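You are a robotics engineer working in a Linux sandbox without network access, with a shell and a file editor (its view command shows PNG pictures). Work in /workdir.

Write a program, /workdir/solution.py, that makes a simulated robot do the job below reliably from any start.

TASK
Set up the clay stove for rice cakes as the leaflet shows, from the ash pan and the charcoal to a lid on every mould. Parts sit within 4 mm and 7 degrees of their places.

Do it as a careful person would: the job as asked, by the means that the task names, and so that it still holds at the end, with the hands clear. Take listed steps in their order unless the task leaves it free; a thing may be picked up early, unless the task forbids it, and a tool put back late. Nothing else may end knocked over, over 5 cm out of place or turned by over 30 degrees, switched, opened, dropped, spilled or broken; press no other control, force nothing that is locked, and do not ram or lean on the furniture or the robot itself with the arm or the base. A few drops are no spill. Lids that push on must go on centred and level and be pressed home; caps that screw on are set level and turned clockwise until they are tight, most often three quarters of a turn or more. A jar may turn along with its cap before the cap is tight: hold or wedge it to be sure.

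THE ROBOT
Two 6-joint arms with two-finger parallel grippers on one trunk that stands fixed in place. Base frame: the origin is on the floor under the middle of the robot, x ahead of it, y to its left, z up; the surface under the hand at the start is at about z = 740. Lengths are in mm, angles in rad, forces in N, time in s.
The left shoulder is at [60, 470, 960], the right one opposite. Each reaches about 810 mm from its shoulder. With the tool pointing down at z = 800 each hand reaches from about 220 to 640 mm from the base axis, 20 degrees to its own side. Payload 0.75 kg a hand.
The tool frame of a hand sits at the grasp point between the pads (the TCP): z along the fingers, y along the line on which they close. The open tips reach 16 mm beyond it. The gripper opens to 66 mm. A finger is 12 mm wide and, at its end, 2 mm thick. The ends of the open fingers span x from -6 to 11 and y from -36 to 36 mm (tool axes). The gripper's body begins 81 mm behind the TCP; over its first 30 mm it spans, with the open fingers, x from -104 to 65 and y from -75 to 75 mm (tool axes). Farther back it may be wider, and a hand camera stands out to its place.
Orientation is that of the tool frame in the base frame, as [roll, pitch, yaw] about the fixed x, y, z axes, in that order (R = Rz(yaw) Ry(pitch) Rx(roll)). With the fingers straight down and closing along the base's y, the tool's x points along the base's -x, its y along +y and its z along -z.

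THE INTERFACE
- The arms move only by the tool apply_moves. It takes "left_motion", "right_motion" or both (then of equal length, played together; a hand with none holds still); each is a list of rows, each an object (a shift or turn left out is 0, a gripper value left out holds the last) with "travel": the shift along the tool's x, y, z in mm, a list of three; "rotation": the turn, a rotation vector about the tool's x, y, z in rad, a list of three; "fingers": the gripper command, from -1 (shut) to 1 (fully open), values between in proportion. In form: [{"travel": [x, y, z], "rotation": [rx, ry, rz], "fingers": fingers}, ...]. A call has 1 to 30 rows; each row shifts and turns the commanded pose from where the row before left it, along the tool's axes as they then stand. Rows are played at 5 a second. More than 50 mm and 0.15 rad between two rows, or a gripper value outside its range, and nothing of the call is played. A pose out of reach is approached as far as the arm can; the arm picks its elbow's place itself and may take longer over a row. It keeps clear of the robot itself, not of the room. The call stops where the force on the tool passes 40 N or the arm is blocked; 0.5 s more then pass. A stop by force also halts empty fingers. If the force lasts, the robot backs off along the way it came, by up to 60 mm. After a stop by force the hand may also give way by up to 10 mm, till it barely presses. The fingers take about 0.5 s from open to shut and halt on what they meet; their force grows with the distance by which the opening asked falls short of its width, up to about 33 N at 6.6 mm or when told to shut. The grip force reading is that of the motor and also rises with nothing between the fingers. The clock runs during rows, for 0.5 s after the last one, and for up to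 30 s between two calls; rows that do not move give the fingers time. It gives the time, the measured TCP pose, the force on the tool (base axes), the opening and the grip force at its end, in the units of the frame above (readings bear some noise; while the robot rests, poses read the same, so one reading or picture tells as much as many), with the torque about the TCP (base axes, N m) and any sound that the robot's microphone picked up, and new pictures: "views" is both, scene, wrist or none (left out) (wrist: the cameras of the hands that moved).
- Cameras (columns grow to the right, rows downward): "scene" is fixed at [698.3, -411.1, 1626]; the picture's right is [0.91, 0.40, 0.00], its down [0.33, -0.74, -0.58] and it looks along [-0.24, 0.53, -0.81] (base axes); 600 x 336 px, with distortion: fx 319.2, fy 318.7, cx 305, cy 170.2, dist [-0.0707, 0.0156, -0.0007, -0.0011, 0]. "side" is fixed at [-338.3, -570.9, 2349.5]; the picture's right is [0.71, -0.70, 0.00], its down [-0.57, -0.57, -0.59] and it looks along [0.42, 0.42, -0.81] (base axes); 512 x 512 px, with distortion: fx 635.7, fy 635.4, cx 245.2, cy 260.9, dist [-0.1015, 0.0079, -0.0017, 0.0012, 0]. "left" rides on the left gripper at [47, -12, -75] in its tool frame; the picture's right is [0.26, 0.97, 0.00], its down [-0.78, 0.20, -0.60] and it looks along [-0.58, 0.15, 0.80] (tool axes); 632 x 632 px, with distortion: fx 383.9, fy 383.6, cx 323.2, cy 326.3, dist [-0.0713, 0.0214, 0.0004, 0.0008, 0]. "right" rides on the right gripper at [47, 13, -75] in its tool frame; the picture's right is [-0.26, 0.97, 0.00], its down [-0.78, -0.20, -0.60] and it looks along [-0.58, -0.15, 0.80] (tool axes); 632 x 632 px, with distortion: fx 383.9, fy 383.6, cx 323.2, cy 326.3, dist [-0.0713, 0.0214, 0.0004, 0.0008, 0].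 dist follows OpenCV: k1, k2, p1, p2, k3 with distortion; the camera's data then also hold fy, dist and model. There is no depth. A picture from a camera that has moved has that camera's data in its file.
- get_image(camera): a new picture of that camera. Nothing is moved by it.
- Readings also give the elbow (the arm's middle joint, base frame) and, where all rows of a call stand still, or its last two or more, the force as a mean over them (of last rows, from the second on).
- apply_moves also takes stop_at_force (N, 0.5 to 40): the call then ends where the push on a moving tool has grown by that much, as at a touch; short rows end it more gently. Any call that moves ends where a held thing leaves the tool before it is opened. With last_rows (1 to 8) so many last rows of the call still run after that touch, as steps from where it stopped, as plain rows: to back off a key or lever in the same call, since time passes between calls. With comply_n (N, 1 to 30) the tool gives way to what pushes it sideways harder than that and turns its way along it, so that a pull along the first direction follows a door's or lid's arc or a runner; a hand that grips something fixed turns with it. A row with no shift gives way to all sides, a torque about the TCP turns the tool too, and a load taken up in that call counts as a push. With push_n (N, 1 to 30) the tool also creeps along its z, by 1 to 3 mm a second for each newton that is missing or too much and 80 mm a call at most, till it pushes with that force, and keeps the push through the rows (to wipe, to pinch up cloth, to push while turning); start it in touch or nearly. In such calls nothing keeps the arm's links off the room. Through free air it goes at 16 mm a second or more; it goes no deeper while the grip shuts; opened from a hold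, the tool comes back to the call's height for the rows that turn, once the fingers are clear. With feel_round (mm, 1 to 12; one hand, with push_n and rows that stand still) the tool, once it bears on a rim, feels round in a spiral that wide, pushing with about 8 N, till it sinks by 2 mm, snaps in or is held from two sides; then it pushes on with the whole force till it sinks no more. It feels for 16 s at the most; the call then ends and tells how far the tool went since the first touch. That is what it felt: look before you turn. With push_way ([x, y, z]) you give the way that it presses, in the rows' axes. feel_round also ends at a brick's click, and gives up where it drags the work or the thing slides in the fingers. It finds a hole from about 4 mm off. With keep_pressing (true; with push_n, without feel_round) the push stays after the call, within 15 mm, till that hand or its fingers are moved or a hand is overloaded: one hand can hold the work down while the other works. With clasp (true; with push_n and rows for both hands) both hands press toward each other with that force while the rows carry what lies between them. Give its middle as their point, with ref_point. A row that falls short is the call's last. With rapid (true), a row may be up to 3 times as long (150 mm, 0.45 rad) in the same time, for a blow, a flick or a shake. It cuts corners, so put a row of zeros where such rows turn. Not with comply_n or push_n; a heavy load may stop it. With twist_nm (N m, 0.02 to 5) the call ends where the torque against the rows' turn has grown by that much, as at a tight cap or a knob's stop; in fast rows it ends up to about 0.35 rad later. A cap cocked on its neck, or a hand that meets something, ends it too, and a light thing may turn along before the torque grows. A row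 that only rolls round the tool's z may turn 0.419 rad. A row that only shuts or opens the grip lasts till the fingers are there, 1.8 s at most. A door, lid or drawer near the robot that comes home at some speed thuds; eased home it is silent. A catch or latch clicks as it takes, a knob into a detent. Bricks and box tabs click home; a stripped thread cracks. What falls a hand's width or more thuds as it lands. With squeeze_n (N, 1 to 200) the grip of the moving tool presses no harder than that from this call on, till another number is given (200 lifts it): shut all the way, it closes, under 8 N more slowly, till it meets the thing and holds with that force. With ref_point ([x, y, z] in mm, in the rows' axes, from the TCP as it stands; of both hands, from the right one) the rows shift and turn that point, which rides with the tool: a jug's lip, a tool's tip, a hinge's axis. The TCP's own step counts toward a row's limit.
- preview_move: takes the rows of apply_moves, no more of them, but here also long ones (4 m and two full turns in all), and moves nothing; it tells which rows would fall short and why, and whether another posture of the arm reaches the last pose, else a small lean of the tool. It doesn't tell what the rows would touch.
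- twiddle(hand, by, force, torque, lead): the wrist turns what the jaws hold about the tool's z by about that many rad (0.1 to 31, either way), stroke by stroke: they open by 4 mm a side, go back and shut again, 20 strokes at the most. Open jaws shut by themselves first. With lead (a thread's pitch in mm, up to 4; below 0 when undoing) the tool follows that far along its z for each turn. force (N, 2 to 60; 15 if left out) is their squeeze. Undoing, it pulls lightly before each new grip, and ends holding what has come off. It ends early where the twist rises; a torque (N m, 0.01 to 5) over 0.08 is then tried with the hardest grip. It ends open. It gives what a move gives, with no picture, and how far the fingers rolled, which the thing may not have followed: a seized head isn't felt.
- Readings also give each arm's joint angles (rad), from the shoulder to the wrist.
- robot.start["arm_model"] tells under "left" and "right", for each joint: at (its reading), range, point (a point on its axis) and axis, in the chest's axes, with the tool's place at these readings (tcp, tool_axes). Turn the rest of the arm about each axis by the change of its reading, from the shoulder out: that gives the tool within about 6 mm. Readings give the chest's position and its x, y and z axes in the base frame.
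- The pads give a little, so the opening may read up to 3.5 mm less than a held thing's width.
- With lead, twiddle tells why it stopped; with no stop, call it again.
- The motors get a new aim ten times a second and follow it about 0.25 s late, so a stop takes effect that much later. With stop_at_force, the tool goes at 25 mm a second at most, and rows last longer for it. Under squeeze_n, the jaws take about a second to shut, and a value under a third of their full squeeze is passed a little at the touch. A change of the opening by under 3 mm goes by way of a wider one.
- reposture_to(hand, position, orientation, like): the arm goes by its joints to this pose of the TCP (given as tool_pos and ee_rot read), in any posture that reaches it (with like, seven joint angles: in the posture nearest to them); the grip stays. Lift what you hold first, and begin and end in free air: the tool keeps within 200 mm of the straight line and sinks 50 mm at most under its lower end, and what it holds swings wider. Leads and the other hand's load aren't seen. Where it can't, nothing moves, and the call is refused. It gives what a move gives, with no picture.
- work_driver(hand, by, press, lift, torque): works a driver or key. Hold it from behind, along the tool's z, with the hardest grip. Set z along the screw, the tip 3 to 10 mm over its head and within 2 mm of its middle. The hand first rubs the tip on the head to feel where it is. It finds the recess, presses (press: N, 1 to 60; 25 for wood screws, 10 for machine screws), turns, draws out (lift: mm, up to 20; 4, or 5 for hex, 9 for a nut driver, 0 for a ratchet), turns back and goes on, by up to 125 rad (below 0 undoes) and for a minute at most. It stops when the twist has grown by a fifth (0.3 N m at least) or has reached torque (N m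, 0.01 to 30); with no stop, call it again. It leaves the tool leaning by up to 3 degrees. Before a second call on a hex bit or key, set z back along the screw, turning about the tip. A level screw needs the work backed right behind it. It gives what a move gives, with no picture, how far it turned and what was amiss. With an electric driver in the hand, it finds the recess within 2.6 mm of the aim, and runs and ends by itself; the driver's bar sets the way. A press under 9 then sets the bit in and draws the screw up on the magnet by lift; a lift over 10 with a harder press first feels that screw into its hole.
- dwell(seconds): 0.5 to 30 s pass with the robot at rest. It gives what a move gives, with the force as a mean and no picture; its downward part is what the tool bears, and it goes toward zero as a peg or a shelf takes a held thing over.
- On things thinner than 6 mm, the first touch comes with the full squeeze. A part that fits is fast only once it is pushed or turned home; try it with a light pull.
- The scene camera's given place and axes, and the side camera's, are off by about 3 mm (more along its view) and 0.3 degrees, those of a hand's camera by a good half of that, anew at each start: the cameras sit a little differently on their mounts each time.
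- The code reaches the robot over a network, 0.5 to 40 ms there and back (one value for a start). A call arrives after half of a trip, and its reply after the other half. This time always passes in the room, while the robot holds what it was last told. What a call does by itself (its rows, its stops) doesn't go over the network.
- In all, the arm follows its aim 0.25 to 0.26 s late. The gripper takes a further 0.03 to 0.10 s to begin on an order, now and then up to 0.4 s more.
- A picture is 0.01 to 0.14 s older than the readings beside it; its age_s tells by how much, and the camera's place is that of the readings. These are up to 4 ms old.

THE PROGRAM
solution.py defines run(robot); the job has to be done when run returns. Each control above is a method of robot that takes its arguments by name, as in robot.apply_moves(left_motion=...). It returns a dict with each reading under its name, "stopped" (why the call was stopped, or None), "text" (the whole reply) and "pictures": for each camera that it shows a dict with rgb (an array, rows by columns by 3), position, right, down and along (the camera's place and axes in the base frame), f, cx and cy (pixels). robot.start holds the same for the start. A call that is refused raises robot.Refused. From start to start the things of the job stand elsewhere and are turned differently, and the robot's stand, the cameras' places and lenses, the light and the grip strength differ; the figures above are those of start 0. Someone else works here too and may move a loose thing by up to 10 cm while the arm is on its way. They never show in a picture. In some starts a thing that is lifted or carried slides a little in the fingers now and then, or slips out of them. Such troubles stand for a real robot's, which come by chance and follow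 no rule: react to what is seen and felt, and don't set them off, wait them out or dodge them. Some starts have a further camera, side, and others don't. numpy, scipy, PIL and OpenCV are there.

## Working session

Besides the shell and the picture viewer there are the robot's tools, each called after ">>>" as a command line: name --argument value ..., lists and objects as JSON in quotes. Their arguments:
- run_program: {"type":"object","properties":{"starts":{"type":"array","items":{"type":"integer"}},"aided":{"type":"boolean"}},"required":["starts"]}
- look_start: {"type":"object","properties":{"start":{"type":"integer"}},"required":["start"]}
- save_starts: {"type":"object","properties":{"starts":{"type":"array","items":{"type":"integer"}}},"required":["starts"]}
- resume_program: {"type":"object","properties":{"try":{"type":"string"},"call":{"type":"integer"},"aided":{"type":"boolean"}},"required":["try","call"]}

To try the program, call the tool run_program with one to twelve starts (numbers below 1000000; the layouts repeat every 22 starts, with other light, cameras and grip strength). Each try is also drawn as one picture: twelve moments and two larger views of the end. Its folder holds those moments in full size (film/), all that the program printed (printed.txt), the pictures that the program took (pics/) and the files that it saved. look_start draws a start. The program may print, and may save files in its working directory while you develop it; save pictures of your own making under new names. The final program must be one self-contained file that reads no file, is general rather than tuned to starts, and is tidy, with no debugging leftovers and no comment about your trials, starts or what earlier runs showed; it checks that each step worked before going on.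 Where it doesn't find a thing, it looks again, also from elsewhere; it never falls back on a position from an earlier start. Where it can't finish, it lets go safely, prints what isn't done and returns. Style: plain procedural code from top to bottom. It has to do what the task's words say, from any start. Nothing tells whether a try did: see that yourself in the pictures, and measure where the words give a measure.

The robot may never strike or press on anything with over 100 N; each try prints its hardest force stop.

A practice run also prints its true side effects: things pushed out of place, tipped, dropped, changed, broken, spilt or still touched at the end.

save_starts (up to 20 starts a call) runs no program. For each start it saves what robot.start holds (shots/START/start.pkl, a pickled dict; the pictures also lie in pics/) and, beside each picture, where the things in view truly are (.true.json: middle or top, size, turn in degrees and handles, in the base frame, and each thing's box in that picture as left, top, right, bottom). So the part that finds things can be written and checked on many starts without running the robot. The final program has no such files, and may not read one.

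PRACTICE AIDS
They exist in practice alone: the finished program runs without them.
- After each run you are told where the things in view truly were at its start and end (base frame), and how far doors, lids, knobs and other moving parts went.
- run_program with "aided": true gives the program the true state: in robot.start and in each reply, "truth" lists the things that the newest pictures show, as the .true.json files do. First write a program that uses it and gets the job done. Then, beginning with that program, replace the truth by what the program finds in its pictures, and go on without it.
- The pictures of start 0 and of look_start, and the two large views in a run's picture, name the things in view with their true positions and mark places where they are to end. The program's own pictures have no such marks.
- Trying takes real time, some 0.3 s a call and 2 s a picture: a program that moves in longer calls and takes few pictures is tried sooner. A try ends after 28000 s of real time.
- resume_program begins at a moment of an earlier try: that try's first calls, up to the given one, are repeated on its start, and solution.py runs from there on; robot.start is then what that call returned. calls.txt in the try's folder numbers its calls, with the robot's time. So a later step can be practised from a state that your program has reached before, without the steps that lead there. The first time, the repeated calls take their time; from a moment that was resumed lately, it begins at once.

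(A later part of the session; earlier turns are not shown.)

```bash
cd /workdir && sed -n 420,769p src/p2_vision.py
```

```text
        rings = solids_of(others + [thing] * (thing.kind == 'stove' and thing.sightings > 0))
        edges = edges[~hidden_by(rings, carried(pose, edges[:, :3]), eye[:3, 3])]
    return edges, len(edges) / max(facing.sum(), 1)


def mistaken(view, thing, pose):
    """Whether the colour in the middle speaks against what fits. A mould is dark inside and red beneath, a lid is pale."""
    colours = colours_at(view, carried(pose, drum(0, 0, 13, [7 if thing.kind == 'lid' else 22]))[None])
    filled, pale = (((colours[name] - 0.7) * colours['free']).sum() > 1 for name in ('tan', 'pale'))
    if thing.kind == 'lid':
        return not filled and (camera(view.arm) @ pose)[2, 3] > TABLE + 4
    return not thing.base and {'mould': filled, 'overturned mould': pale or not filled}.get(thing.kind, False)


def turn_on_map(job, thing, angle):
    own, back = slots(job, thing), adjoint(frame(0, rot_z(-angle)))
    thing.pose = thing.pose @ frame(0, rot_z(angle))
    job.doubt[own] = back @ job.doubt[own]
    job.doubt[:, own] = job.doubt[:, own] @ back.T


def check_lugs(job, view, plate):
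    """The plate's holes repeat every 60 degrees, so only its lugs tell its turn. Gathers signs of them and corrects the map."""
    eye, rings = camera(view.arm), solids_of([other for other in job.things if other is not plate and other.sightings])
    for i in range(6):
        spots = [(104, 0), (119, 0), (118, -24), (118, 24)]
        points = carried(place(plate) @ frame(0, rot_z(i * 60 * DEG)), np.vstack([drum(x, y, 3, [10.5]) for x, y in spots]))
        seen_from = carried(inv(eye), points).reshape(4, -1, 3)
        if colours_at(view, seen_from)['free'].all() and not hidden_by(rings, points, eye[:3, 3]).any():
            body, *outside = sample(view.rgb, project(view, seen_from)).mean(1)
            lug, left, right = np.exp(-(norm(outside - body, axis=1) / (0.35 * norm(body))) ** 4)
            plate.lugs[i % 3] += lug * (2 - max(left, right)) - 1
    best = plate.lugs.argmax()
    log('  lugs', np.round(plate.lugs, 1))
    if plate.lugs[best] > max(plate.lugs[0] + 1.2, 0.5):
        turn_on_map(job, plate, best * 60 * DEG)
        plate.lugs = np.roll(plate.lugs, -best)


def sight(job, view, thing, slack=None):
    """Fits a known part in the view and lets the filter learn from it.

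    Gives True if it is there, False if it is not, and None if the view cannot tell.
    """
    if thing.kind == 'stove' and thing.sightings and job.doubt.diagonal()[slots(job, thing)[5]] > (3 * DEG) ** 2:
        turned = turned_to_fit(view, 'stove', thing.pose, 30)
        if turned is None:
            return None
        thing.pose = turned
    arm, pose = view.arm, place(thing)
    edges, share = visible_edges(job, view, thing, pose)
    guess = inv(camera(arm)) @ pose
    if len(edges) < 16 or norm(guess[:3, 3]) > 520 + 1.5 * RADIUS[thing.kind]:
        return None
    effect = np.zeros((6, len(job.doubt)))
    effect[:, slots(job, thing)] = np.eye(6)
    if thing.base:
        effect[:, slots(job, thing.base)] = adjoint(inv(thing.pose))
    effect[:, arm_slots(job, arm)] = -adjoint(inv(pose) @ tool(arm)) @ view.effects
    doubt = effect @ job.doubt @ effect.T + np.diag([0.25, 0.25, 0.3] + [0.3 / RADIUS[thing.kind]] * 3) ** 2
    slack = slack or 1.5 + 2.5 * np.sqrt(np.linalg.eigvalsh(doubt[:3, :3]).max())
    glimpse = share < (0.6 if thing.kind in OVERTURNED else 0.25)
    if glimpse and (slack > 13 or not thing.sightings):
        return None
    found = fit(view, edges, guess, doubt, slack)
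    if found.support < ENOUGH_SUPPORT[thing.kind] + 0.12 * glimpse or found.surprise > 30 or mistaken(view, thing, found.pose):
        return False if share > 0.55 else None
    if not thing.sightings and any(norm(spot(other) - carried(camera(arm), found.pose[:3, 3])) < 9
                                   for other in akin(job, thing.kind) if other.sightings and not other.misses):
        return False
    gain = job.doubt @ effect.T @ inv(doubt)
    change = gain @ found.step
    job.doubt -= gain @ (doubt - found.doubt - np.diag(0.03 * found.step) ** 2) @ gain.T
    job.doubt = (job.doubt + job.doubt.T) / 2
    for each in job.arms:
        each.errors += change[arm_slots(job, each)]
    for other, step in zip(job.things, change[2 * ERRORS:].reshape(-1, 6)):
        other.pose = other.pose @ nudge(step)
    thing.sightings, thing.misses, thing.seen, thing.found = thing.sightings + 1, 0, view.time, found
    if thing.seated:
        thing.base.misses = 0
    elif thing.kind == 'plate':
        check_lugs(job, view, thing)
    return True


def sight_known(job, view):
    """Sights every known part, the large and near ones first, and marks those that are gone."""
    eye = camera(view.arm)[:3, 3]
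    for thing in sorted(job.things, key=lambda other: norm(spot(other) - eye) / RADIUS[other.kind]):
        if not thing.covered and sight(job, view, thing) is False and not thing.seated:
            kept = job.doubt.copy()
            loosen(job, thing, 8, 5 * DEG)
            if not sight(job, view, thing):
                job.doubt = kept
                thing.misses += 1


# ---------------------------------------------------------------- finding parts

CELL = 3.2

# How high above the table each part sits in the stove.
LEVEL = {'basket': 43.8, 'plate': 111.9, 'mould': 110.1, 'lid': 127.0}
PAN_HOME = frame([0, -75.5, 7.7])
PAN_NOSE = np.array([0.0, 77.0, 0.0])


def band(inner, outer):
    return lambda x, y: (np.hypot(x, y) >= inner) & (np.hypot(x, y) < outer)


def box(half, near, far):
    return lambda x, y: (np.abs(x) < half) & (y > near) & (y < far)


def hole_patches(x, y):
    return np.any([np.hypot(x - hole[0], y - hole[1]) < 17 for hole in HOLES], 0)


# Seen from above at a height, over a range of turns, a part shows these colours in these patches.
LOOKS = {
    'stove': (120, [0], [('bright', 1, band(113, 125)), ('bright', -0.7, band(85, 106)), ('clay', -0.3, band(132, 144))]),
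    'plate': (8, range(0, 60, 10), [('clay', 1, band(94, 106)), ('clay', -0.6, hole_patches), ('clay', -0.6, band(118, 128))]),
    'basket': (26, [0], [('black', 1, band(0, 50)), ('black', -1, band(64, 76))]),
    'pan': (17, range(0, 360, 10), [('steel', 0.6, box(30, -34, 72)), ('clay', 0.7, box(5, -73, -46)),
                                    ('clay', -0.7, lambda x, y: box(24, -88, -30)(x, y) & ~box(11, -82, -38)(x, y)),
                                    ('steel', -0.5, lambda x, y: box(58, -40, 98)(x, y) & ~box(46, -40, 86)(x, y))]),
    'mould': (19, [0], [('clay', 1, band(0, 25)), ('tan', -1, band(0, 19)), ('clay', -1, band(34, 41))]),
    'lid': (10, [0], [('tan', 1, band(0, 25)), ('clay', -1, band(34, 41))]),
    'overturned mould': (14, [0], [('clay', 0.5, band(0, 25)), ('tan', 0.5, band(0, 15)), ('clay', -0.8, band(34, 41))]),
    'overturned lid': (20, [0], [('pale', 1, band(0, 25)), ('pale', -1, band(34, 41))]),
}

# The pan's thin walls mislead a fit that starts askew, and an overturned lid's colours do not tell its turn.
FIRST_TURNS = {'pan': (0, 4, -4, 8, -8), 'overturned lid': range(0, 360, 12)}


def candidates(view, kind):
    """Poses on the table at which the view has the colours of that kind of part, the likeliest first."""
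    height, turns, patches = LOOKS[kind]
    eye = camera(view.arm)
    grid = np.dstack(np.meshgrid(np.arange(90, 900, CELL), eye[1, 3] + np.arange(-520, 520, CELL), [TABLE + height]))
    colours = colours_at(view, carried(inv(eye), grid))
    size = int((RADIUS[kind] + 24) / CELL)
    xs, ys = np.meshgrid(*[np.arange(-size, size + 1) * CELL] * 2)
    scores = np.zeros((len(turns),) + grid.shape[:2], np.float32)
    for score, turn in zip(scores, np.array(turns) * DEG):
        for colour, weight, inside in patches:
            mask = inside(xs * np.cos(turn) + ys * np.sin(turn), ys * np.cos(turn) - xs * np.sin(turn))
            kernel = (mask / mask.sum()).astype(np.float32)
            shown = cv2.filter2D(colours['free'], -1, kernel, borderType=cv2.BORDER_CONSTANT)
            total = cv2.filter2D(colours[colour] * colours['free'], -1, kernel, borderType=cv2.BORDER_CONSTANT)
            score += np.where(shown > 0.55, weight * total / np.maximum(shown, 0.55), -1)
    best = scores.max(0)
    peaks = np.argwhere((best == cv2.dilate(best, np.ones((size, size)))) & (best > 0.42))
    peaks = sorted(map(tuple, peaks), key=lambda peak: -best[peak])[:3 * COUNT[sort_of(kind)]]
    return [frame([*grid[peak][:2], TABLE], rot_z(turns[scores[:, peak[0], peak[1]].argmax()] * DEG)) for peak in peaks]


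def match(view, edges, pose):
    """How well these edges lie on the picture's, from 0 to 1."""
    shown = edges[in_sight(view, edges, pose)]
    if len(shown) < len(edges) / 4:
        return 0
    offsets, steepness = seek_edges(view, shown, *edge_marks(view, shown, pose)[:2], 2.5)
    return (np.tanh(steepness / 8) * np.exp(-(offsets / 2.5) ** 2)).sum() / max(len(shown), len(edges) / 2)


def turned_to_fit(view, kind, pose, degrees):
    """The pose of the stove or the plate, turned by up to so many degrees to fit its notches or lugs. None if they do not show."""
    guess, edges = inv(camera(view.arm)) @ pose, EDGES[kind]
    rims = edges[(edges[:, 10] < 2) & in_sight(view, edges, guess)]
    if len(rims) < 25:
        return None
    centred = fit(view, rims, guess, np.diag([15, 15, 15, 0.07, 0.07, 1e-3]) ** 2, 14).pose
    keys = NOTCHES if kind == 'stove' else edges[edges[:, 10] >= 2]
    score, turn = max((match(view, keys, centred @ frame(0, rot_z(a))), a) for a in np.arange(-degrees, degrees, 0.75) * DEG)
    return pose @ frame(0, rot_z(turn)) if score > 0.3 else None


def may_lean(job, kind, pose):
    """Whether a part that turns up here may have come to rest on another."""
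    others = [other for other in job.things if other.sightings and not other.base]
    touches = any(norm((spot(other) - pose[:3, 3])[:2]) < RADIUS[kind] + RADIUS[other.kind] for other in others)
    return touches and bool(job.kind) and kind in COUNT and kind != 'stove'


def leanings(view, kind, pose):
    """Raised and tilted poses that the view shows at the same place as this one on the table."""
    ray = camera(view.arm)[:3, 3] - pose[:3, 3]
    leans = [(11, 0, 0), (22, 0, 0)] + [(min(RADIUS[kind] * lean, 22), lean, a) for lean in (0.2, 0.4, 0.62) for a in ROUND[::3]]
    return [shifted(pose, rise * ray / ray[2]) @ nudge([0, 0, 0, *lean * way(a)]) for rise, lean, a in leans]


def best_fitted(job, view, kind, starts):
    """The pose at which the part's edges fit best, from these first guesses. None if too few of the edges show."""
    eye, fits = camera(view.arm), []
    for start in starts:
        edges = edges_at(job, view, kind, start)
        edges = edges[in_sight(view, edges, inv(eye) @ start)]
        if len(edges) >= 16:
            sway = 0.03 + 0.05 * (start[2, 3] > TABLE)
            fits.append(fit(view, edges, inv(eye) @ start, np.diag([8, 8, 6, sway, sway, 0.03]) ** 2, 10))
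    return eye @ max(fits, key=lambda found: found.support).pose if fits else None


def refined(job, view, kind, pose):
    """A closer guess at a part whose colours show at this pose, and how it lies. None if it does not fit."""
    pose = turned_to_fit(view, kind, pose, 90) if kind in ('stove', 'plate') else pose
    if pose is None:
        return None, None
    leaning, starts = may_lean(job, kind, pose), [upright(pose, turn * DEG) for turn in FIRST_TURNS.get(kind, [0])]
    if leaning:
        starts += [other for start in starts[:3] for other in leanings(view, kind, start)]
    if len(starts) > 1:
        pose = best_fitted(job, view, kind, starts)
    return (pose, ON_ANOTHER) if leaning or pose is None else (on_table(pose), ON_TABLE)


def edge_grain(image):
    """For each pixel, the edge's direction as a doubled angle, so that it does not matter which side is the darker."""
    dx, dy = (cv2.Sobel(image, -1, 1 - i, i, scale=1 / 8) for i in (0, 1))
    return np.dstack([(dx * dx - dy * dy).sum(2), (2 * dx * dy).sum(2)]) / ((dx * dx + dy * dy).sum(2, keepdims=True) + 6 ** 2)


def plate_pattern(turn):
    """The edge grain of the plate from above."""
    steps = np.arange(-42, 43) * CELL
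    points = carried(frame(0, rot_z(-turn)), np.dstack(np.meshgrid(steps, steps, [0])))
    x, y = np.abs(points[..., 0]), np.abs(points[..., 1])
    holes = norm(points[:, :, None] - np.array(HOLES), axis=3).min(2) - 24.2
    depth = np.minimum(holes, np.maximum(111.5 - np.hypot(x, y), np.minimum(127 - x, 14.5 - y)))
    return edge_grain(np.dstack([8 * np.tanh(depth / 4)] * 2).astype(np.float32))


def fallen_plate(view, stove):
    """The pose, relative to the stove, of a plate that lies on its rim or leans against it. None if there is none."""
    planes = [(frame(120 * UP), 40)]
    for lean in np.array([27, 36, 45]) * DEG:
        foot = frame([126.5 + min(120 / np.tan(lean), 223 * np.cos(lean)), 0, 0], rot_y(lean))
        planes += [(frame(0, rot_z(turn)) @ foot @ frame([-111.5, 0, 0]), 10) for turn in ROUND]
    patterns, options = [(plate_pattern(turn), turn) for turn in np.arange(0, 180, 4) * DEG], []
    for plane, cells in planes:
        seen_from, steps = inv(camera(view.arm)) @ stove.pose @ plane, np.arange(-42 - cells, 43 + cells) * CELL
        if seen_from[2, 3] > 100 and -seen_from[:3, 2] @ seen_from[:3, 3] > 0.5 * norm(seen_from[:3, 3]):
            pixels = project(view, carried(seen_from, np.dstack(np.meshgrid(steps, steps, [10.5]))))
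            grain = edge_grain(sample(view.layers[..., :2], pixels)) * sample(view.free, pixels)[..., None]
            for pattern, turn in patterns:
                _, score, _, (x, y) = cv2.minMaxLoc(cv2.matchTemplate(grain, pattern, cv2.TM_CCORR))
                options.append((score / norm(pattern, axis=2).sum(), plane @ frame([steps[x + 42], steps[y + 42], 0], rot_z(turn))))
    score, pose = max(options, key=lambda option: option[0], default=(0, None))
    return pose if score > 0.4 else None


def leaflet_gap(arm, points):
    """How far the points are from the leaflet, which leans back behind the stove and to the left of it."""
    x, y, z = points.T
    return np.maximum(arm.leaflet[0] + 0.3 * (z - TABLE) - x, arm.leaflet[1] - y).min()


def guesses(job, view, kind):
    """Where a lacking part may be: pose, base, spread and slack.

    The leaflet's drawings do not count. The pan may stick in the doorway, and a part that was dropped may lie on the stove.
    """
    stove = next((thing for thing in parts(job, 'stove') if thing.seen == view.time and kind == job.kind), None)
    if stove and kind == 'pan':
        seen_from = inv(camera(view.arm)) @ stove.pose
        depths = [shifted(PAN_HOME, [0, -out, 0]) for out in range(0, 112, 2)]
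        yield max(depths, key=lambda pose: match(view, EDGES_AT_STOVE[kind], seen_from @ pose)), stove, [1.5, 4, 2, 0.04, 0.02, 0.02], 5
    rivals = parts(job, 'stove') if job.kind and kind in ('pan', 'basket', 'plate') else job.things
    for pose in candidates(view, kind):
        points = carried(pose, [(0, 0, 0), PAN_NOSE] if kind == 'pan' else [(0, 0, 0)])
        near = [other for other in rivals
                if norm((points - spot(other))[:, :2], axis=1).min() < 0.7 * max(RADIUS[other.kind], RADIUS[kind])]
        if leaflet_gap(view.arm, pose[None, :3, 3]) > 0 and all(other.misses or (kind == 'stove' and other.base) for other in near):
            pose, spread = refined(job, view, kind, pose)
            if pose is not None:
                yield pose, None, spread * [150, 150, 1, 1, 1, 0.2], 5 + 0.06 * RADIUS[kind]
    if kind == job.kind == 'plate':
        pose = fallen_plate(view, stove_of(job))
        if pose is not None:
            yield pose, stove_of(job), [8, 8, 8, 0.08, 0.08, 0.06], 8
    for point in block(*[np.arange(-96, 97, 32)] * 2, [LEVEL[kind]]) if stove and kind in ('basket', 'mould', 'lid') else ():
        to_eye = camera(view.arm)[:3, 3] - carried(stove.pose, point)
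        if norm(point[:2]) + RADIUS[kind] < 140 and to_eye[2] > 0.6 * norm(to_eye):
            yield frame(point), stove, [20, 20, 6, 0.12, 0.12, 0.1], 18


def discover(job, view, kind):
    """Adds the parts of a kind that the view shows and the map lacks."""
    for pose, base, spread, slack in guesses(job, view, kind):
        known = [other for other in akin(job, kind) if not other.misses]
        if kind not in lacking(job):
            return
        thing = remember(job, kind, pose, spread, base)
        if not sight(job, view, thing, slack) or any(norm(spot(other) - spot(thing)) < RADIUS[kind] for other in known):
            forget(job, thing)
            continue
        old = min((other for other in akin(job, kind) if other.misses), key=lambda other: norm(spot(other) - spot(thing)), default=None)
        if old:
            if kind == 'stove' and thing.pose[:3, 0] @ old.pose[:3, 0] < 0:
                turn_on_map(job, thing, np.pi)
            for other in job.things:
                other.base = thing if other.base is old else other.base
            forget(job, old)


def lacking(job):
    """The kinds of which the map has fewer parts than the job. Once the work has begun, they may lie overturned."""
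    known = [sort_of(thing.kind) for thing in job.things + [arm.held for arm in job.arms] if thing and not thing.misses]
    return [kind for kind in (LOOKS if job.kind else COUNT) if known.count(sort_of(kind)) < COUNT[sort_of(kind)]]


def sight_held(job, view):
    """Fits the held part, which may have slid or swung in the fingers, and blanks it out of the view."""
    arm, kind = view.arm, view.arm.held.kind
    edges, fits = edges_at(job, view, kind, tool(arm) @ arm.grasp), []
    into_part = adjoint(inv(arm.grasp) @ frame(PAD))
    for give, swung in [(1, 0)] + [(2.5, angle * DEG) for angle in (0, 5, -5, 10, -10, 16, -16, 24, -24)]:
        guess = inv(arm.mount) @ frame(PAD, rot_y(swung)) @ frame(-PAD) @ arm.grasp
        shown = edges[in_sight(view, edges, guess)]
        if len(shown) > 12 and not any(found.support > 0.85 for _, found in fits):
            found = fit(view, shown, guess, into_part @ np.diag(IN_HAND * give) ** 2 @ into_part.T, 3.0 * give)
            if found.support > ENOUGH_SUPPORT[kind] and found.surprise < 30:
                fits.append((found.support - 0.04 * give - 0.55 * norm(step_of(inv(arm.grasp) @ arm.mount @ found.pose)[3:]), found))
    arm.held.seen = view.time if fits else None
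    if fits:
        arm.held.found = max(fits, key=lambda option: option[0])[1]
        arm.grasp = arm.mount @ arm.held.found.pose
    pose = inv(arm.mount) @ arm.grasp
    covered = np.max([shadow(view, carried(pose, hull)) for hull in HULLS[kind]], 0)
    for x, y, _ in HOLES if kind == 'plate' else ():
        covered &= 1 - np.min([shadow(view, carried(pose, drum(x, y, 24, [z]))) for z in (0, 10.5)], 0)
    blank_out(view, covered)


def look(job, arm, seek=False):
    """Works the hand camera's last picture into the map."""
    let_calibration_age(job, arm)
    view = arm.view = take_view(job, arm)
    view.effects = error_effects(arm)
    if arm.held:
        sight_held(job, view)
    sight_known(job, view)
    for kind in lacking(job):
        if seek or any(thing.misses for thing in akin(job, kind)):
            discover(job, view, kind)
    return view
```

```bash
cd /workdir && sed -n 1,330p src/p4_work.py
```

```text
# ---------------------------------------------------------------- going and looking

PARKED = {'left': frame((330, 620, 1040), hand_axes(20 * DEG, 0)), 'right': frame((310, -490, 1040), hand_axes(0, 0))}

# Places on the table to look at, with the hand's heading and tilt in degrees.
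SURVEY = [('left', 340, 560, 10, -12), ('left', 480, 350, -70, -8), ('left', 340, 150, 10, -15),
          ('right', 400, -80, 100, -10), ('right', 400, -260, 10, -12), ('right', 620, -130, 30, 0),
          ('right', 340, 60, 30, -10), ('right', 470, -400, -50, -8), ('left', 620, 200, -30, 0),
          ('left', 520, 580, 0, -10), ('left', 380, 800, 70, -10)]


def move(job, arm, poses, **options):
    if not follow(job, arm, poses, **options):
        raise Trouble(f'the {arm.name} arm was stopped: {job.reply["stopped"] or "out of reach"}')


def settle(job, arm, pose, within, tries=4):
    """Corrects the tool's place until it is that close across, and twice that close in height."""
    for _ in range(tries):
        if norm(miss(arm, pose) * [1, 1, 0.5]) < within:
            break
        move(job, arm, [pose])


def park(job, arm):
    if not arm.parked:
        move(job, arm, route(job, arm, PARKED[arm.name]))
        arm.parked = True


def go(job, arm, goal, **options):
    """Takes the tool to a pose in free air, with the other arm out of the way."""
    for each in job.arms:
        if each.adrift:
            anchor(job, each)
        if each is not arm:
            park(job, each)
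    move(job, arm, route(job, arm, goal), **options)


def look_from(job, arm, pose, seek=False):
    go(job, arm, pose, picture=True, opening=None if arm.held else OPEN)
    return look(job, arm, seek)


def look_at(job, target, distance, **choices):
    """Looks at a place with the arm that does so more easily."""
    views = [(best_view(job, arm, target, distance, **choices), arm) for arm in job.arms]
    best = easiest((view[0] + 15 * arm.parked, view[1], arm) for view, arm in views if view)
    return best and look_from(job, best[2], best[1], seek=True)


def look_for(job, thing, distance, headings=ROUND):
    """Looks where a part should be. A pan in the stove shows only from the front."""
    if thing.kind == 'pan' and thing.base:
        headings = bearing(place(thing)[:3, 1]) + np.array([-25, 0, 25]) * DEG
        look_at(job, carried(place(thing), [0, -50, 20]), 0.8 * distance, headings=headings, tilts=(15, 25, 35))
    else:
        look_at(job, spot(thing) + {'stove': 100, 'plate': 50}.get(thing.kind, 0) * UP, distance, headings=headings)


def survey(job, kinds):
    """Looks over the whole table, in up to three rounds, until the map has every part of these kinds."""
    for shift, turn in ((0, 0), (-45, 35), (45, -35)):
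        for name, x, y, heading, tilt in SURVEY:
            if set(kinds) & set(lacking(job)):
                arm = job.arms[name == 'right']
                look_from(job, arm, view_pose(arm, [x, y + shift, TABLE], 400, (heading + turn) * DEG, tilt * DEG), seek=True)


def take_stock(job):
    """Seeks the parts that have gone missing: first near where they were, then all over the table."""
    if any(thing.misses for thing in job.things):
        for distance, headings in ((300, ROUND), (400, ROUND[3::6]), (240, ROUND[::6])):
            for thing in sorted(job.things, key=lambda thing: thing.kind != 'stove'):
                if thing.misses and thing.kind in lacking(job):
                    look_for(job, thing, distance, headings)
        survey(job, [thing.kind for thing in job.things if thing.misses])
    for thing in [thing for thing in job.things if thing.misses]:
        if thing.kind == 'stove':
            raise Trouble('the stove was not found again')
        forget(job, thing)


# ---------------------------------------------------------------- taking and setting down

def holding(arm):
    return bool(arm.held) and max(arm.plan.width - 6, arm.plan.width / 2) < arm.opening < arm.plan.width + 5


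def check_hold(arm):
    """Makes sure from the opening that the part is still in the fingers."""
    if not holding(arm):
        raise Trouble(f'the {arm.held.kind} slipped out of the fingers')
    log('  hold', arm)


def check_level(arm):
    """Makes sure that the held part has not swung so far that the hand would hit something on setting it level."""
    check_hold(arm)
    if lean_of(arm.plan.hold @ arm.grasp) > 11 * DEG:
        raise Trouble(f'the {arm.held.kind} has swung in the fingers')


def check_stove(job, *views):
    """Makes sure that the stove is not missing, and that it or a part on it showed in one of these views."""
    marks = [thing for thing in job.things if thing.kind == 'stove' or thing.seated]
    if stove_of(job).misses or (views and not any(thing.seen == view.time for thing in marks for view in views)):
        stove_of(job).misses += 1
        raise Trouble('the stove is not where it was seen')


def carry(job, arm, poses, **options):
    """Moves the held part, and looks at it and at what lies ahead."""
    move(job, arm, poses, picture=True, **options)
    look(job, arm)
    check_hold(arm)


def cramped(arm, pose, kind, rings):
    """Whether the hand would touch something on taking or leaving that kind of part at this pose."""
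    return room(arm, pose, joints_for(arm, pose), HANDLING[kind].opening, rings) + arm.daring < -4


def check_pick(job, plan, planned):
    """Makes sure from the last picture that the part can be taken as planned, and gives the tool's pose for that."""
    arm, thing = plan.arm, plan.thing
    view = look(job, arm)
    pose = pick_pose(thing, plan.hold, plan.heading)
    log('take', job, arm, plan)
    if thing.seen != view.time:
        thing.misses += 1
        raise Trouble(f'the {thing.kind} is not where it was seen')
    if norm(pose[:3, 3] - planned[:3, 3]) > 15:
        raise Trouble(f'the {thing.kind} has moved')
    if cramped(arm, pose, thing.kind, rings_round(job, thing, thing.base)):
        raise Trouble(f'something has come in the way of the {thing.kind}')
    return pose


def lift_off(job, arm, pose):
    """Lifts the part that has been gripped at this pose. From under the stove's flaring wall it is first drawn out."""
    axis = spot(stove_of(job))[:2]
    hull = carried(pose @ arm.grasp, np.vstack(HULLS[arm.held.kind]))
    tucked = 130 - norm(hull[:, :2] - axis, axis=1).min()
    if tucked > 0 and norm(hull[:, :2].mean(0) - axis) > 135:
        pose = shifted(pose, tucked * way(bearing(hull[:, :2].mean(0) - axis)) + 4 * UP)
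        move(job, arm, line(tool(arm), pose, 10), touching=True)
    carry(job, arm, line(tool(arm), shifted(pose, 35 * UP), 14))


def sink(job, arm, poses):
    """Lowers the fingers round a part and tells whether they got down. Friction yields to one more push, a part does not."""
    move(job, arm, poses, touching=True)
    short = miss(arm, poses[-1])[2]
    log('  sink %.1f' % short)
    if short > 4:
        move(job, arm, [shifted(poses[-1], -min(short, 7) * UP)], touching=True)
        log('  sink again %.1f' % miss(arm, poses[-1])[2])
    return miss(arm, poses[-1])[2] < 4


def take(job, plan):
    """Looks at the part from close by, takes it and lifts it."""
    arm, thing, how = plan.arm, plan.thing, HANDLING[plan.thing.kind]
    pose = pick_pose(thing, plan.hold, plan.heading)
    go(job, arm, within_reach(arm, backed_off(pose, how.distance)), picture=True, opening=OPEN)
    pose = check_pick(job, plan, pose)
    if how.distance > 70:
        move(job, arm, line(tool(arm), backed_off(pose, 50), 30), picture=True)
        pose = check_pick(job, plan, pose)
    above = backed_off(pose, 22)
    move(job, arm, line(tool(arm), above, 30), opening=how.opening)
    settle(job, arm, above, 2.0)
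    if not sink(job, arm, line(above, pose, 12)):
        loosen(job, thing, 8, 5 * DEG)
        raise Trouble(f'the fingers landed on the {thing.kind}')
    settle(job, arm, pose, 1.6, 2)
    taken_at = tool(arm)
    grip(job, arm, 0)
    if not max(plan.width - 5, plan.width / 2) < arm.opening < plan.width + 3:
        loosen(job, thing, 8, 5 * DEG)
        raise Trouble(f'the fingers missed the {thing.kind}')
    arm.grasp = inv(taken_at) @ pose @ inv(plan.hold)
    arm.grasp[1, 3] = inv(plan.hold)[1, 3]
    arm.held, arm.plan, arm.mishaps = thing, plan, 0
    forget(job, thing)
    if not (thing.kind == 'pan' and thing.base):
        lift_off(job, arm, pose)


def let_go(job, arm, base=None):
    """Opens the fingers and puts the part on the map where it was."""
    kind, pose = arm.held.kind, tool(arm) @ arm.grasp
    arm.held = None
    grip(job, arm, min(arm.plan.width + 12, OPEN))
    if base:
        return remember(job, kind, inv(place(base)) @ pose, [2.5] * 3 + [2 / RADIUS[kind]] * 3, base, 1)
    return remember(job, kind, on_table(pose), ON_TABLE * [3, 3, 1, 1, 1, 0.05], None, 1)


def step_back(job, arm, distance):
    """Draws the open hand off what it has set down, and looks at it."""
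    start = tool(arm)
    clear = shifted(start, 16 * UP)
    move(job, arm, line(start, clear, 12), touching=True)
    move(job, arm, line(clear, within_reach(arm, backed_off(clear, distance - 16)), 30), picture=True, opening=OPEN)
    return look(job, arm)


def set_aside(job, arm, target, turn):
    """Sets the held part down on the table."""
    kind = arm.held.kind

    def pose_at(height):
        return shifted(upright(target, turn) @ inv(arm.grasp), height * UP)

    if norm(miss(arm, pose_at(0))) > 45:
        look_from(job, arm, within_reach(arm, pose_at(35)))
        check_hold(arm)
        if cramped(arm, pose_at(0), kind, rings_besides(job)):
            raise Trouble(f'the hand has no room to set the {kind} down')
    move(job, arm, line(tool(arm), pose_at(0), 10), touching=True)
    let_go(job, arm)
    step_back(job, arm, HANDLING[kind].distance)


def shift_part(job, plan):
    take(job, plan)
    set_aside(job, plan.arm, plan.target, plan.turn)


def set_in(job, plan, seat):
    """Carries the held part over its seat, looks at both, and lowers it in without pressing on what is below."""
    arm, entry = plan.arm, seat.entry

    def pose_at(height):
        return shifted(upright(aim_at(job, seat), plan.turn) @ inv(arm.grasp), height * UP)

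    first = look_from(job, arm, within_reach(arm, pose_at(max(entry + 25, LEVEL['plate'] - LEVEL[seat.kind] + 20))))
    check_level(arm)
    check_stove(job)
    carry(job, arm, line(tool(arm), pose_at(entry), 14))
    check_stove(job, first, arm.view)
    settle(job, arm, pose_at(entry), 1.2)
    move(job, arm, line(pose_at(entry), pose_at(4), 7))
    tips_gap = gaps(carried(pose_at(0), finger_points(OPEN)), solids_of(parts(job, 'plate'))).min()
    last = pose_at(np.clip(1.5 - tips_gap, 0.5, 3))
    for _ in range(3):
        settle(job, arm, pose_at(4), 0.8, 3)
        move(job, arm, [last], touching=True)
        log('  down', np.round(miss(arm, pose_at(0)), 1), 'tips %.1f' % tips_gap)
        if norm(miss(arm, last)[:2]) < 1:
            break
    thing = let_go(job, arm, stove_of(job))
    step_back(job, arm, HANDLING[seat.kind].distance)
    return thing


def note_fall(job, arm):
    """Puts a part that has left the fingers on the map below the hand, to be sought there."""
    kind, stove, pose = sort_of(arm.held.kind), stove_of(job), upright(tool(arm) @ arm.grasp)
    on_stove = inv(stove.pose) @ pose
    if norm(on_stove[:2, 3]) < (182 if kind == 'pan' else 120):
        on_stove[2, 3] = LEVEL.get(kind, 5)
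        fallen = remember(job, kind, on_stove, [6, 6, 5, 0.1, 0.1, 0.1], stove)
    else:
        fallen = remember(job, kind, on_table(pose), (ON_ANOTHER if may_lean(job, kind, pose) else ON_TABLE) * [8, 8, 1, 1, 1, 0.1])
    fallen.misses, arm.held = 1, None


def put_down(job, arm):
    """Sets the held part down on the table: where it is if it hangs low and clear, or else on the nearest free spot."""
    pose, kind, rings = tool(arm) @ arm.grasp, arm.held.kind, rings_besides(job)
    clear = gaps(carried(on_table(pose), np.vstack(HULLS[kind])), rings).min() > 3
    arm.mishaps += 1
    if arm.mishaps == 1 and pose[2, 3] < TABLE + 40 and clear and not cramped(arm, on_table(pose) @ inv(arm.grasp), kind, rings):
        return set_aside(job, arm, on_table(pose), 0)
    lift_clear(job, arm)
    spots = free_spots(job, kind, lambda point: norm(point - pose[:3, 3]))[:40]
    drops = [(best_drop(job, arm, kind, inv(arm.grasp), target), target) for target in spots]
    best = easiest((drop[0] + 0.3 * norm((target - pose)[:3, 3]), target, drop[1]) for drop, target in drops if drop)
    if not best:
        raise Trouble(f'there is no room to put the {kind} down')
    set_aside(job, arm, best[1], best[2])


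def lift_clear(job, arm):
    if tool(arm)[2, 3] < TABLE + 220:
        follow(job, arm, line(tool(arm), within_reach(arm, backed_off(tool(arm), 45)), 15), touching=True)


def recover(job):
    """After a trouble, empties both hands and lifts them clear."""
    for arm in sorted(job.arms, key=lambda arm: bool(arm.held)):
        if not arm.parked:
            arm.failed_at.append(tool(arm))
        if arm.held and not holding(arm):
            note_fall(job, arm)
        if not arm.held:
            grip(job, arm, max(arm.opening + 8, 30) if arm.opening < 58 else OPEN)
            lift_clear(job, arm)
        elif arm.held.kind == 'pan' and in_doorway(job, arm):
            leave_pan(job, arm)
        else:
            put_down(job, arm)


# ---------------------------------------------------------------- the stove and the ash pan

# The doorway is only 3 mm wider than the pan. So the pan goes in askew, one corner first, is laid
# against that corner's jamb and only then straightened. Each row gives, for the pan's nose: the
# distance from home, the height over the sill, the shift to the side and the skew in degrees.
PAN_WAY = np.array([(140, 45, -2.5, 13), (128, 16, -2.5, 13), (128, -3, -2.5, 13),
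                    (126, 2.3, -2.5, 13), (122.5, 2.3, -2.5, 13), (119.5, 2.3, -2.5, 13),
                    (116, 2.3, -2.5, 13), (112, 1.8, -2.5, 13), (108.5, 1, -1.5, 13), (106, 0.5, 1.5, 13), (104, 0, 4, 13),
                    (101.5, 0, 4.5, 10), (99, 0, 5, 7), (96, 0, 5, 4.5), (92, 0, 4, 2), (87, 0, 2, 0),
                    (60, 0, 0, 0), (30, 0, 0, 0), (0, 0, 0, 0)])
PAN_DOWN, PAN_AIM, PAN_CORNER, PAN_STRAIGHTEN = PAN_WAY[:3], PAN_WAY[3:6], PAN_WAY[6:11], PAN_WAY[11:16]

# Changes to that way for second tries.
PAN_RETRIES = np.array([(0, 0, 0, 0), (0, -1.5, 0, 0), (0, 1.5, 0, 0), (0, 0, 2.5, 0), (0, 0, -2.5, 0), (0, -3, 0, 0), (0, 3, 0, 0)])

# Dragged by its rim, the stove turns about a point this far beyond its middle, and trails the hand.
DRAG_PIVOT, DRAG_LAG = 75.0, 3 * DEG


def find_doorway(job):
```

```bash
cd /workdir && sed -n 330,595p src/p4_work.py
```

```text
def find_doorway(job):
    """The notches give the stove's turn but for half a round. A look at its wall settles that."""
    for distance in (270, 320, 230):
        stove, options = stove_of(job), []
        for flip in (0, np.pi):
            pose = upright(stove.pose, flip)
            headings = bearing(pose[:3, 1]) + np.array([-40, -20, 0, 20, 40]) * DEG
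            for arm in job.arms:
                view = best_view(job, arm, carried(pose, [0, -110, 35]), distance, headings, (15, 25))
                options += [(view[0], view[1], arm, flip)] if view else []
        if not options:
            continue
        _, pose, arm, flip = easiest(options)
        view = look_from(job, arm, pose)
        pose = inv(camera(arm)) @ upright(stove.pose, flip)
        score = match(view, np.r_[JAMBS, LINTEL], pose)
        log('door', flip, round(score, 2))
        if stove.seen == view.time and in_sight(view, JAMBS, pose).mean() > 0.7 and not 0.25 < score < 0.4:
            if (score > 0.3) == bool(flip):
                turn_on_map(job, stove, np.pi)
            return
    raise Trouble("the stove's opening was not found")


def pan_drawn(out, rise=0, side=0, skew=0):
    """The pan's pose from its home, for a row of its way. Its handle goes up as it comes out."""
    dip = 2 * DEG * np.clip((out - 15) / 50, 0, 1)
    return frame(PAN_NOSE + [side, -out, rise], rot_z(skew * DEG) @ rot_x(-dip)) @ frame(-PAN_NOSE)


def pan_way(job, arm, kind, hold, target, *ignored):
    """The effort of sliding the pan home along its own axis, or None. A nearly straight wrist steers badly."""
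    poses = [target @ pan_drawn(*row) for row in PAN_WAY[[0, 2, 10, 15, 16, 18]]]
    swept = np.vstack([carried(pose, np.vstack(HULLS[kind])) for pose in poses])
    if gaps(swept, rings_besides(job, stove_of(job), *ignored)).min() < 0:
        return None
    straight = 150 * max(0.45 - joints_for(arm, poses[1] @ hold, 1)[4], 0)
    return easiest([(straight + effort(arm, [pose @ hold for pose in poses[:2] + poses[3::2]], 24, rings_besides(job, *ignored)), 0.0)])


def pans_lane(stove_pose):
    """Points that the pan and the hand pass on their way into the stove."""
    hand = carried(pinch(*HANDLING['pan'].holds[0][:2], 28 * DEG), np.vstack([HAND_BODY, finger_points(24)]))
    points = np.vstack(HULLS['pan'] + [hand])
    return np.vstack([carried(stove_pose @ PAN_HOME @ pan_drawn(*row), points) for row in PAN_WAY[[2, 10, 15, 16, 17]]])


def in_pans_way(job, stove_pose):
    lane = pans_lane(stove_pose)
    return [thing for thing in job.things if thing.kind not in ('stove', 'pan') and gaps(lane, solids_of([thing])).min() < 12]


def turn_wanted(job):
    """The turn of the stove after which the pan can be slid in with room to spare, best the way of the last turn."""
    stove, pan = stove_of(job), parts(job, 'pan')[0]
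    arm, turns = nearer_arm(job, place(pan)), np.arange(-180, 180, 5) * DEG
    efforts = np.full(len(turns), np.inf)
    for i, turn in enumerate(turns):
        pose = upright(stove.pose, turn)
        crowd, lane = in_pans_way(job, pose), pans_lane(pose)
        clearing = sum(10 + 0.3 * max(RADIUS[thing.kind] - norm(lane - spot(thing), axis=1).min(), 0) for thing in crowd)
        for tilt in TILTS[3:5]:
            found = pan_way(job, arm, 'pan', pinch(*HANDLING['pan'].holds[0][:2], tilt), pose @ PAN_HOME, pan, *crowd)
            efforts[i] = min(efforts[i], found[0] + tilt / DEG + clearing) if found else efforts[i]
    options = [(efforts[len(turns) // 2] - 15, 0.0)]
    for spread in (0, 1, 2):
        worst = np.max([np.roll(efforts, step) for step in range(-spread, spread + 1)], 0)
        options += zip(worst + 20 * (2 - spread) + (0.15 + 0.5 * (turns * job.last_turn < 0)) * np.abs(turns) / DEG, turns)
    if not easiest(options):
        raise Trouble('there is no room to slide the pan in')
    log('turn wanted', np.round(np.array(easiest(options)) / [1, DEG]), 'now', np.round(options[0][0] + 15), 'door', round(bearing(-stove.pose[:3, 1]) / DEG))
    return easiest(options)[1]


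def crampedness(job, shift):
    """How hard the small parts round the stove are to fetch, were the stove shifted so and full of lids."""
    stove = stove_of(job)
    pose = shifted(stove.pose, shift)
    total = 2 * max(norm(pose[:3, 3] - job.stove_home) - 42, 0) + 3 * max(135 - gaps(pose[None, :3, 3] + 5 * UP, rings_besides(job, stove))[0], 0)
    for thing in parts(job, 'mould') + parts(job, 'lid'):
        if norm(spot(thing) - job.stove_home) < (340 if spot(thing)[0] > job.stove_home[0] + 60 else 240):
            alone = Record(arms=job.arms, things=[imagined('stove', pose), imagined('all lids', pose)])
            total += min([cost for cost, _ in islice(ways_to_take(alone, thing, TILTS[::2], True), 4)] + [200])
    return total


def stove_goal(job):
    """The spot, within 4 cm of where the stove stands, at which it is least in the way."""
    shifts = [np.zeros(3)] + [length * way(angle * DEG) for length in (20, 38) for angle in (90, 135, 180)]
    return spot(stove_of(job)) + min(shifts, key=lambda shift: crampedness(job, shift) + 0.3 * norm(shift))


def rim_places(job):
    """The directions from the stove's middle in which its rim can be pinched, clear of the notches."""
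    return [stove_of(job).pose[:3, :3] @ way(angle) for angle in ROUND if abs(np.sin(angle)) > 0.3]


def turning_strokes(job, by):
    """The strokes that turn the stove by an angle, each with a cost for where it takes the stove."""
    stove, strokes = stove_of(job), []
    for out in rim_places(job):
        steps = [spun(np.eye(4), spot(stove) - DRAG_PIVOT * out, by * share) for share in eased(int(abs(by) / (3.5 * DEG)) + 2)]
        after = carried(steps[-1], spot(stove))
        astray = norm(after - job.stove_goal) + max(after[0] - job.stove_home[0] - 15, 0)
        strokes.append((astray + 2 * max(150 - gaps(after[None] + 5 * UP, rings_besides(job, stove))[0], 0), out, steps))
    return strokes


def pulling_strokes(job, shift):
    """The strokes that shift the stove, best by the rim that leads."""
    steps = [frame(shift * (1 + 4 / norm(shift)) * share) for share in eased(int(norm(shift) / 8) + 2)]
    return [(100 * norm(out - shift / norm(shift)), out, steps) for out in rim_places(job) if abs(out @ shift) > 0.8 * norm(shift)]


def drag_stove(job, strokes, insist=False):
    """Pinches the stove's rim and drags it by the easiest of these strokes. To insist is to add what the soft arm gave."""
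    stove, options = stove_of(job), []
    rings = rings_besides(job, stove)
    for cost, out, steps in strokes:
        for arm in job.arms:
            for side in (-1, 1):
                for tilt in (0, 15 * DEG):
                    start = pinch(spot(stove) + 120 * out + 118 * UP, bearing(out) + side * np.pi / 2, tilt)
                    poses = [backed_off(start, 50), start, steps[len(steps) // 2] @ start, steps[-1] @ start]
                    options.append((cost + effort(arm, poses, 36, rings) + 15 * arm.parked + tilt / DEG, arm, inv(stove.pose) @ start, steps))
    if not easiest(options):
        raise Trouble("the stove's rim is out of reach")
    _, arm, hold, steps = easiest(options)
    before = stove.pose
    check_stove(job, look_from(job, arm, within_reach(arm, backed_off(stove.pose @ hold, 110))))
    stove = stove_of(job)
    if norm(spot(stove) - before[:3, 3]) > 15:
        raise Trouble('the stove has moved')
    start = stove.pose @ hold
    move(job, arm, line(tool(arm), backed_off(start, 16), 30), opening=36)
    settle(job, arm, backed_off(start, 16), 2.0)
    move(job, arm, line(tool(arm), start, 8), touching=True)
    grip(job, arm, 0)
    stove.misses = 1
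    if not 7 < arm.opening < 30:
        raise Trouble("the fingers missed the stove's rim")
    start = tool(arm)
    end = steps[-1] @ start
    if follow(job, arm, [step @ start for step in steps], touching=True) and insist:
        follow(job, arm, line(end, shifted(end, -miss(arm, end) * [1, 1, 0]), 8), touching=True)
    stove.pose = on_table(tool(arm) @ inv(start) @ stove.pose)
    loosen(job, stove, 10, 6 * DEG)
    play(job, arm, [resting_command(arm)])
    grip(job, arm, 40)
    move(job, arm, line(tool(arm), within_reach(arm, shifted(tool(arm), 50 * UP)), 20))
    take_stock(job)
    log('drag', np.round(step_of(steps[-1])[5] / DEG), 'turned', np.round(step_of(stove_of(job).pose @ inv(before))[5] / DEG, 1), 'shift', np.round((stove_of(job).pose - before)[:2, 3]), 'planned', np.round((steps[-1] @ before - before)[:2, 3]), 'from home', np.round(spot(stove_of(job)) - job.stove_home)[:2], 'goal', np.round(job.stove_goal - job.stove_home)[:2])


def make_way_for_pan(job):
    """Turns the stove's opening toward free table, pulls it out of the arms' way, and clears its opening."""
    for _ in range(10):
        turn, shift = turn_wanted(job), (job.stove_goal - spot(stove_of(job))) * [1, 1, 0]
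        if turn:
            job.last_turn = turn
            drag_stove(job, turning_strokes(job, turn / np.ceil(abs(turn) / (36 * DEG)) + DRAG_LAG * np.sign(turn)))
        elif job.pulls < 3 and norm(shift) > 10 and crampedness(job, np.zeros(3)) > crampedness(job, shift) + 15:
            job.pulls += 1
            drag_stove(job, pulling_strokes(job, shift), insist=True)
        else:
            break
    lane = pans_lane(stove_of(job).pose)
    for thing in in_pans_way(job, stove_of(job).pose):
        best = plan_clearing(job, thing, lambda pose: gaps(lane, solids_of([imagined(thing.kind, pose)])).min() > 18)
        if best:
            shift_part(job, best[1])


def doubt_stove(job):
    """Marks the stove to be measured afresh by its notches, as it may have been pushed round."""
    loosen(job, stove_of(job), 4, 5 * DEG)
    stove_of(job).misses = 1


def check_doorway(job, plan):
    """Looks from where the hand will hold the pan, and makes sure that the jambs are where the map has them."""
    check_stove(job, look_from(job, plan.arm, plan.target @ pan_drawn(*PAN_WAY[0]) @ plan.hold))
    log('rehearse', job, plan.arm)
    stove = stove_of(job)
    jambs = stove.found.on_edge[np.isin(stove.found.edges[:, 0], JAMBS[:, 0])]
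    if jambs.sum() < 0.55 * len(jambs):
        doubt_stove(job)
        take_stock(job)
        find_doorway(job)
        raise Trouble("the stove's opening is not where it was seen")
    if norm(carried(stove.pose, PAN_HOME[:3, 3]) - plan.target[:3, 3]) > 15:
        raise Trouble('the stove has moved')


def pan_nose(job, arm):
    """Where the nose of the held pan is: its distance from home, its height over the sill and its shift to the side."""
    side, along, rise = carried(inv(upright(stove_of(job).pose) @ PAN_HOME) @ tool(arm) @ arm.grasp, PAN_NOSE) - PAN_NOSE
    return np.array([-along, rise, side])


def in_doorway(job, arm):
    out, rise, side = pan_nose(job, arm)
    return out < 120 and abs(rise) < 15 and abs(side) < 30


def leave_pan(job, arm):
    """Lets go of the pan in the stove and draws the hand back."""
    thing = let_go(job, arm, stove_of(job))
    doubt_stove(job)
    thing.misses = 1
    out = shifted(tool(arm), -45 * tool(arm)[:3, 2])
    move(job, arm, line(tool(arm), out, 15), touching=True)
    move(job, arm, line(out, backed_off(out, 50), 30), opening=OPEN)
    return thing


def enter_doorway(job, arm, pose_at, offset):
    """Aims the pan at the doorway by sight and feeds its nose in. Tells whether it went in."""
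    carry(job, arm, line(tool(arm), pose_at(PAN_DOWN[2]), 10))
    for _ in range(3):
        for i, row in enumerate(PAN_AIM + offset):
            (carry if i else move)(job, arm, [pose_at(row)])
            log('  nose', np.round(pan_nose(job, arm), 1))
        if (np.abs(pan_nose(job, arm) - row[:3]) < [5, 1.3, 2.5]).all():
            break
    check_stove(job)
    for rows, slack in ((PAN_CORNER, 6.5), (PAN_STRAIGHTEN, 7)):
        move(job, arm, [pose_at(row) for row in rows + offset], touching=True)
        log('  in', offset, np.round(pan_nose(job, arm), 1), job.reply[arm.name + '_force'])
        if pan_nose(job, arm)[0] > rows[-1, 0] + slack:
            loosen(job, stove_of(job), 3, 0.5 * DEG)
            return False
    return True


def slide_in(job, plan, seat):
    """Brings the held pan to the doorway and slides it home. Where it is held up, it draws back and aims once more."""
    arm = plan.arm

    def pose_at(row):
        return seat_pose(job, seat) @ pan_drawn(*row) @ inv(arm.grasp)

    def draw_back():
        if in_doorway(job, arm):
            by = (pan_nose(job, arm)[0] - PAN_DOWN[-1, 0]) * seat_pose(job, seat)[:3, 1]
            move(job, arm, line(tool(arm), shifted(tool(arm), by), 10), touching=True)

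    if not plan.thing.base:
        look_from(job, arm, pose_at(PAN_DOWN[0]))
        check_level(arm)
        check_stove(job)
        move(job, arm, line(tool(arm), pose_at(PAN_DOWN[1]), 14))
    if pan_nose(job, arm)[0] > 95:
        for offset in (0, PAN_RETRIES[job.refusals % len(PAN_RETRIES)]):
            draw_back()
            if enter_doorway(job, arm, pose_at, offset):
                break
        else:
            draw_back()
            doubt_stove(job)
            job.refusals += 1
            raise Trouble('the pan did not go into the opening')
    start = pan_nose(job, arm)[0]
    move(job, arm, [pose_at([start - (start + 5) * share]) for share in eased(int(start / 12) + 2)], touching=True)
    log('  home', np.round(pan_nose(job, arm), 1), job.reply[arm.name + '_force'])
    return leave_pan(job, arm)
```

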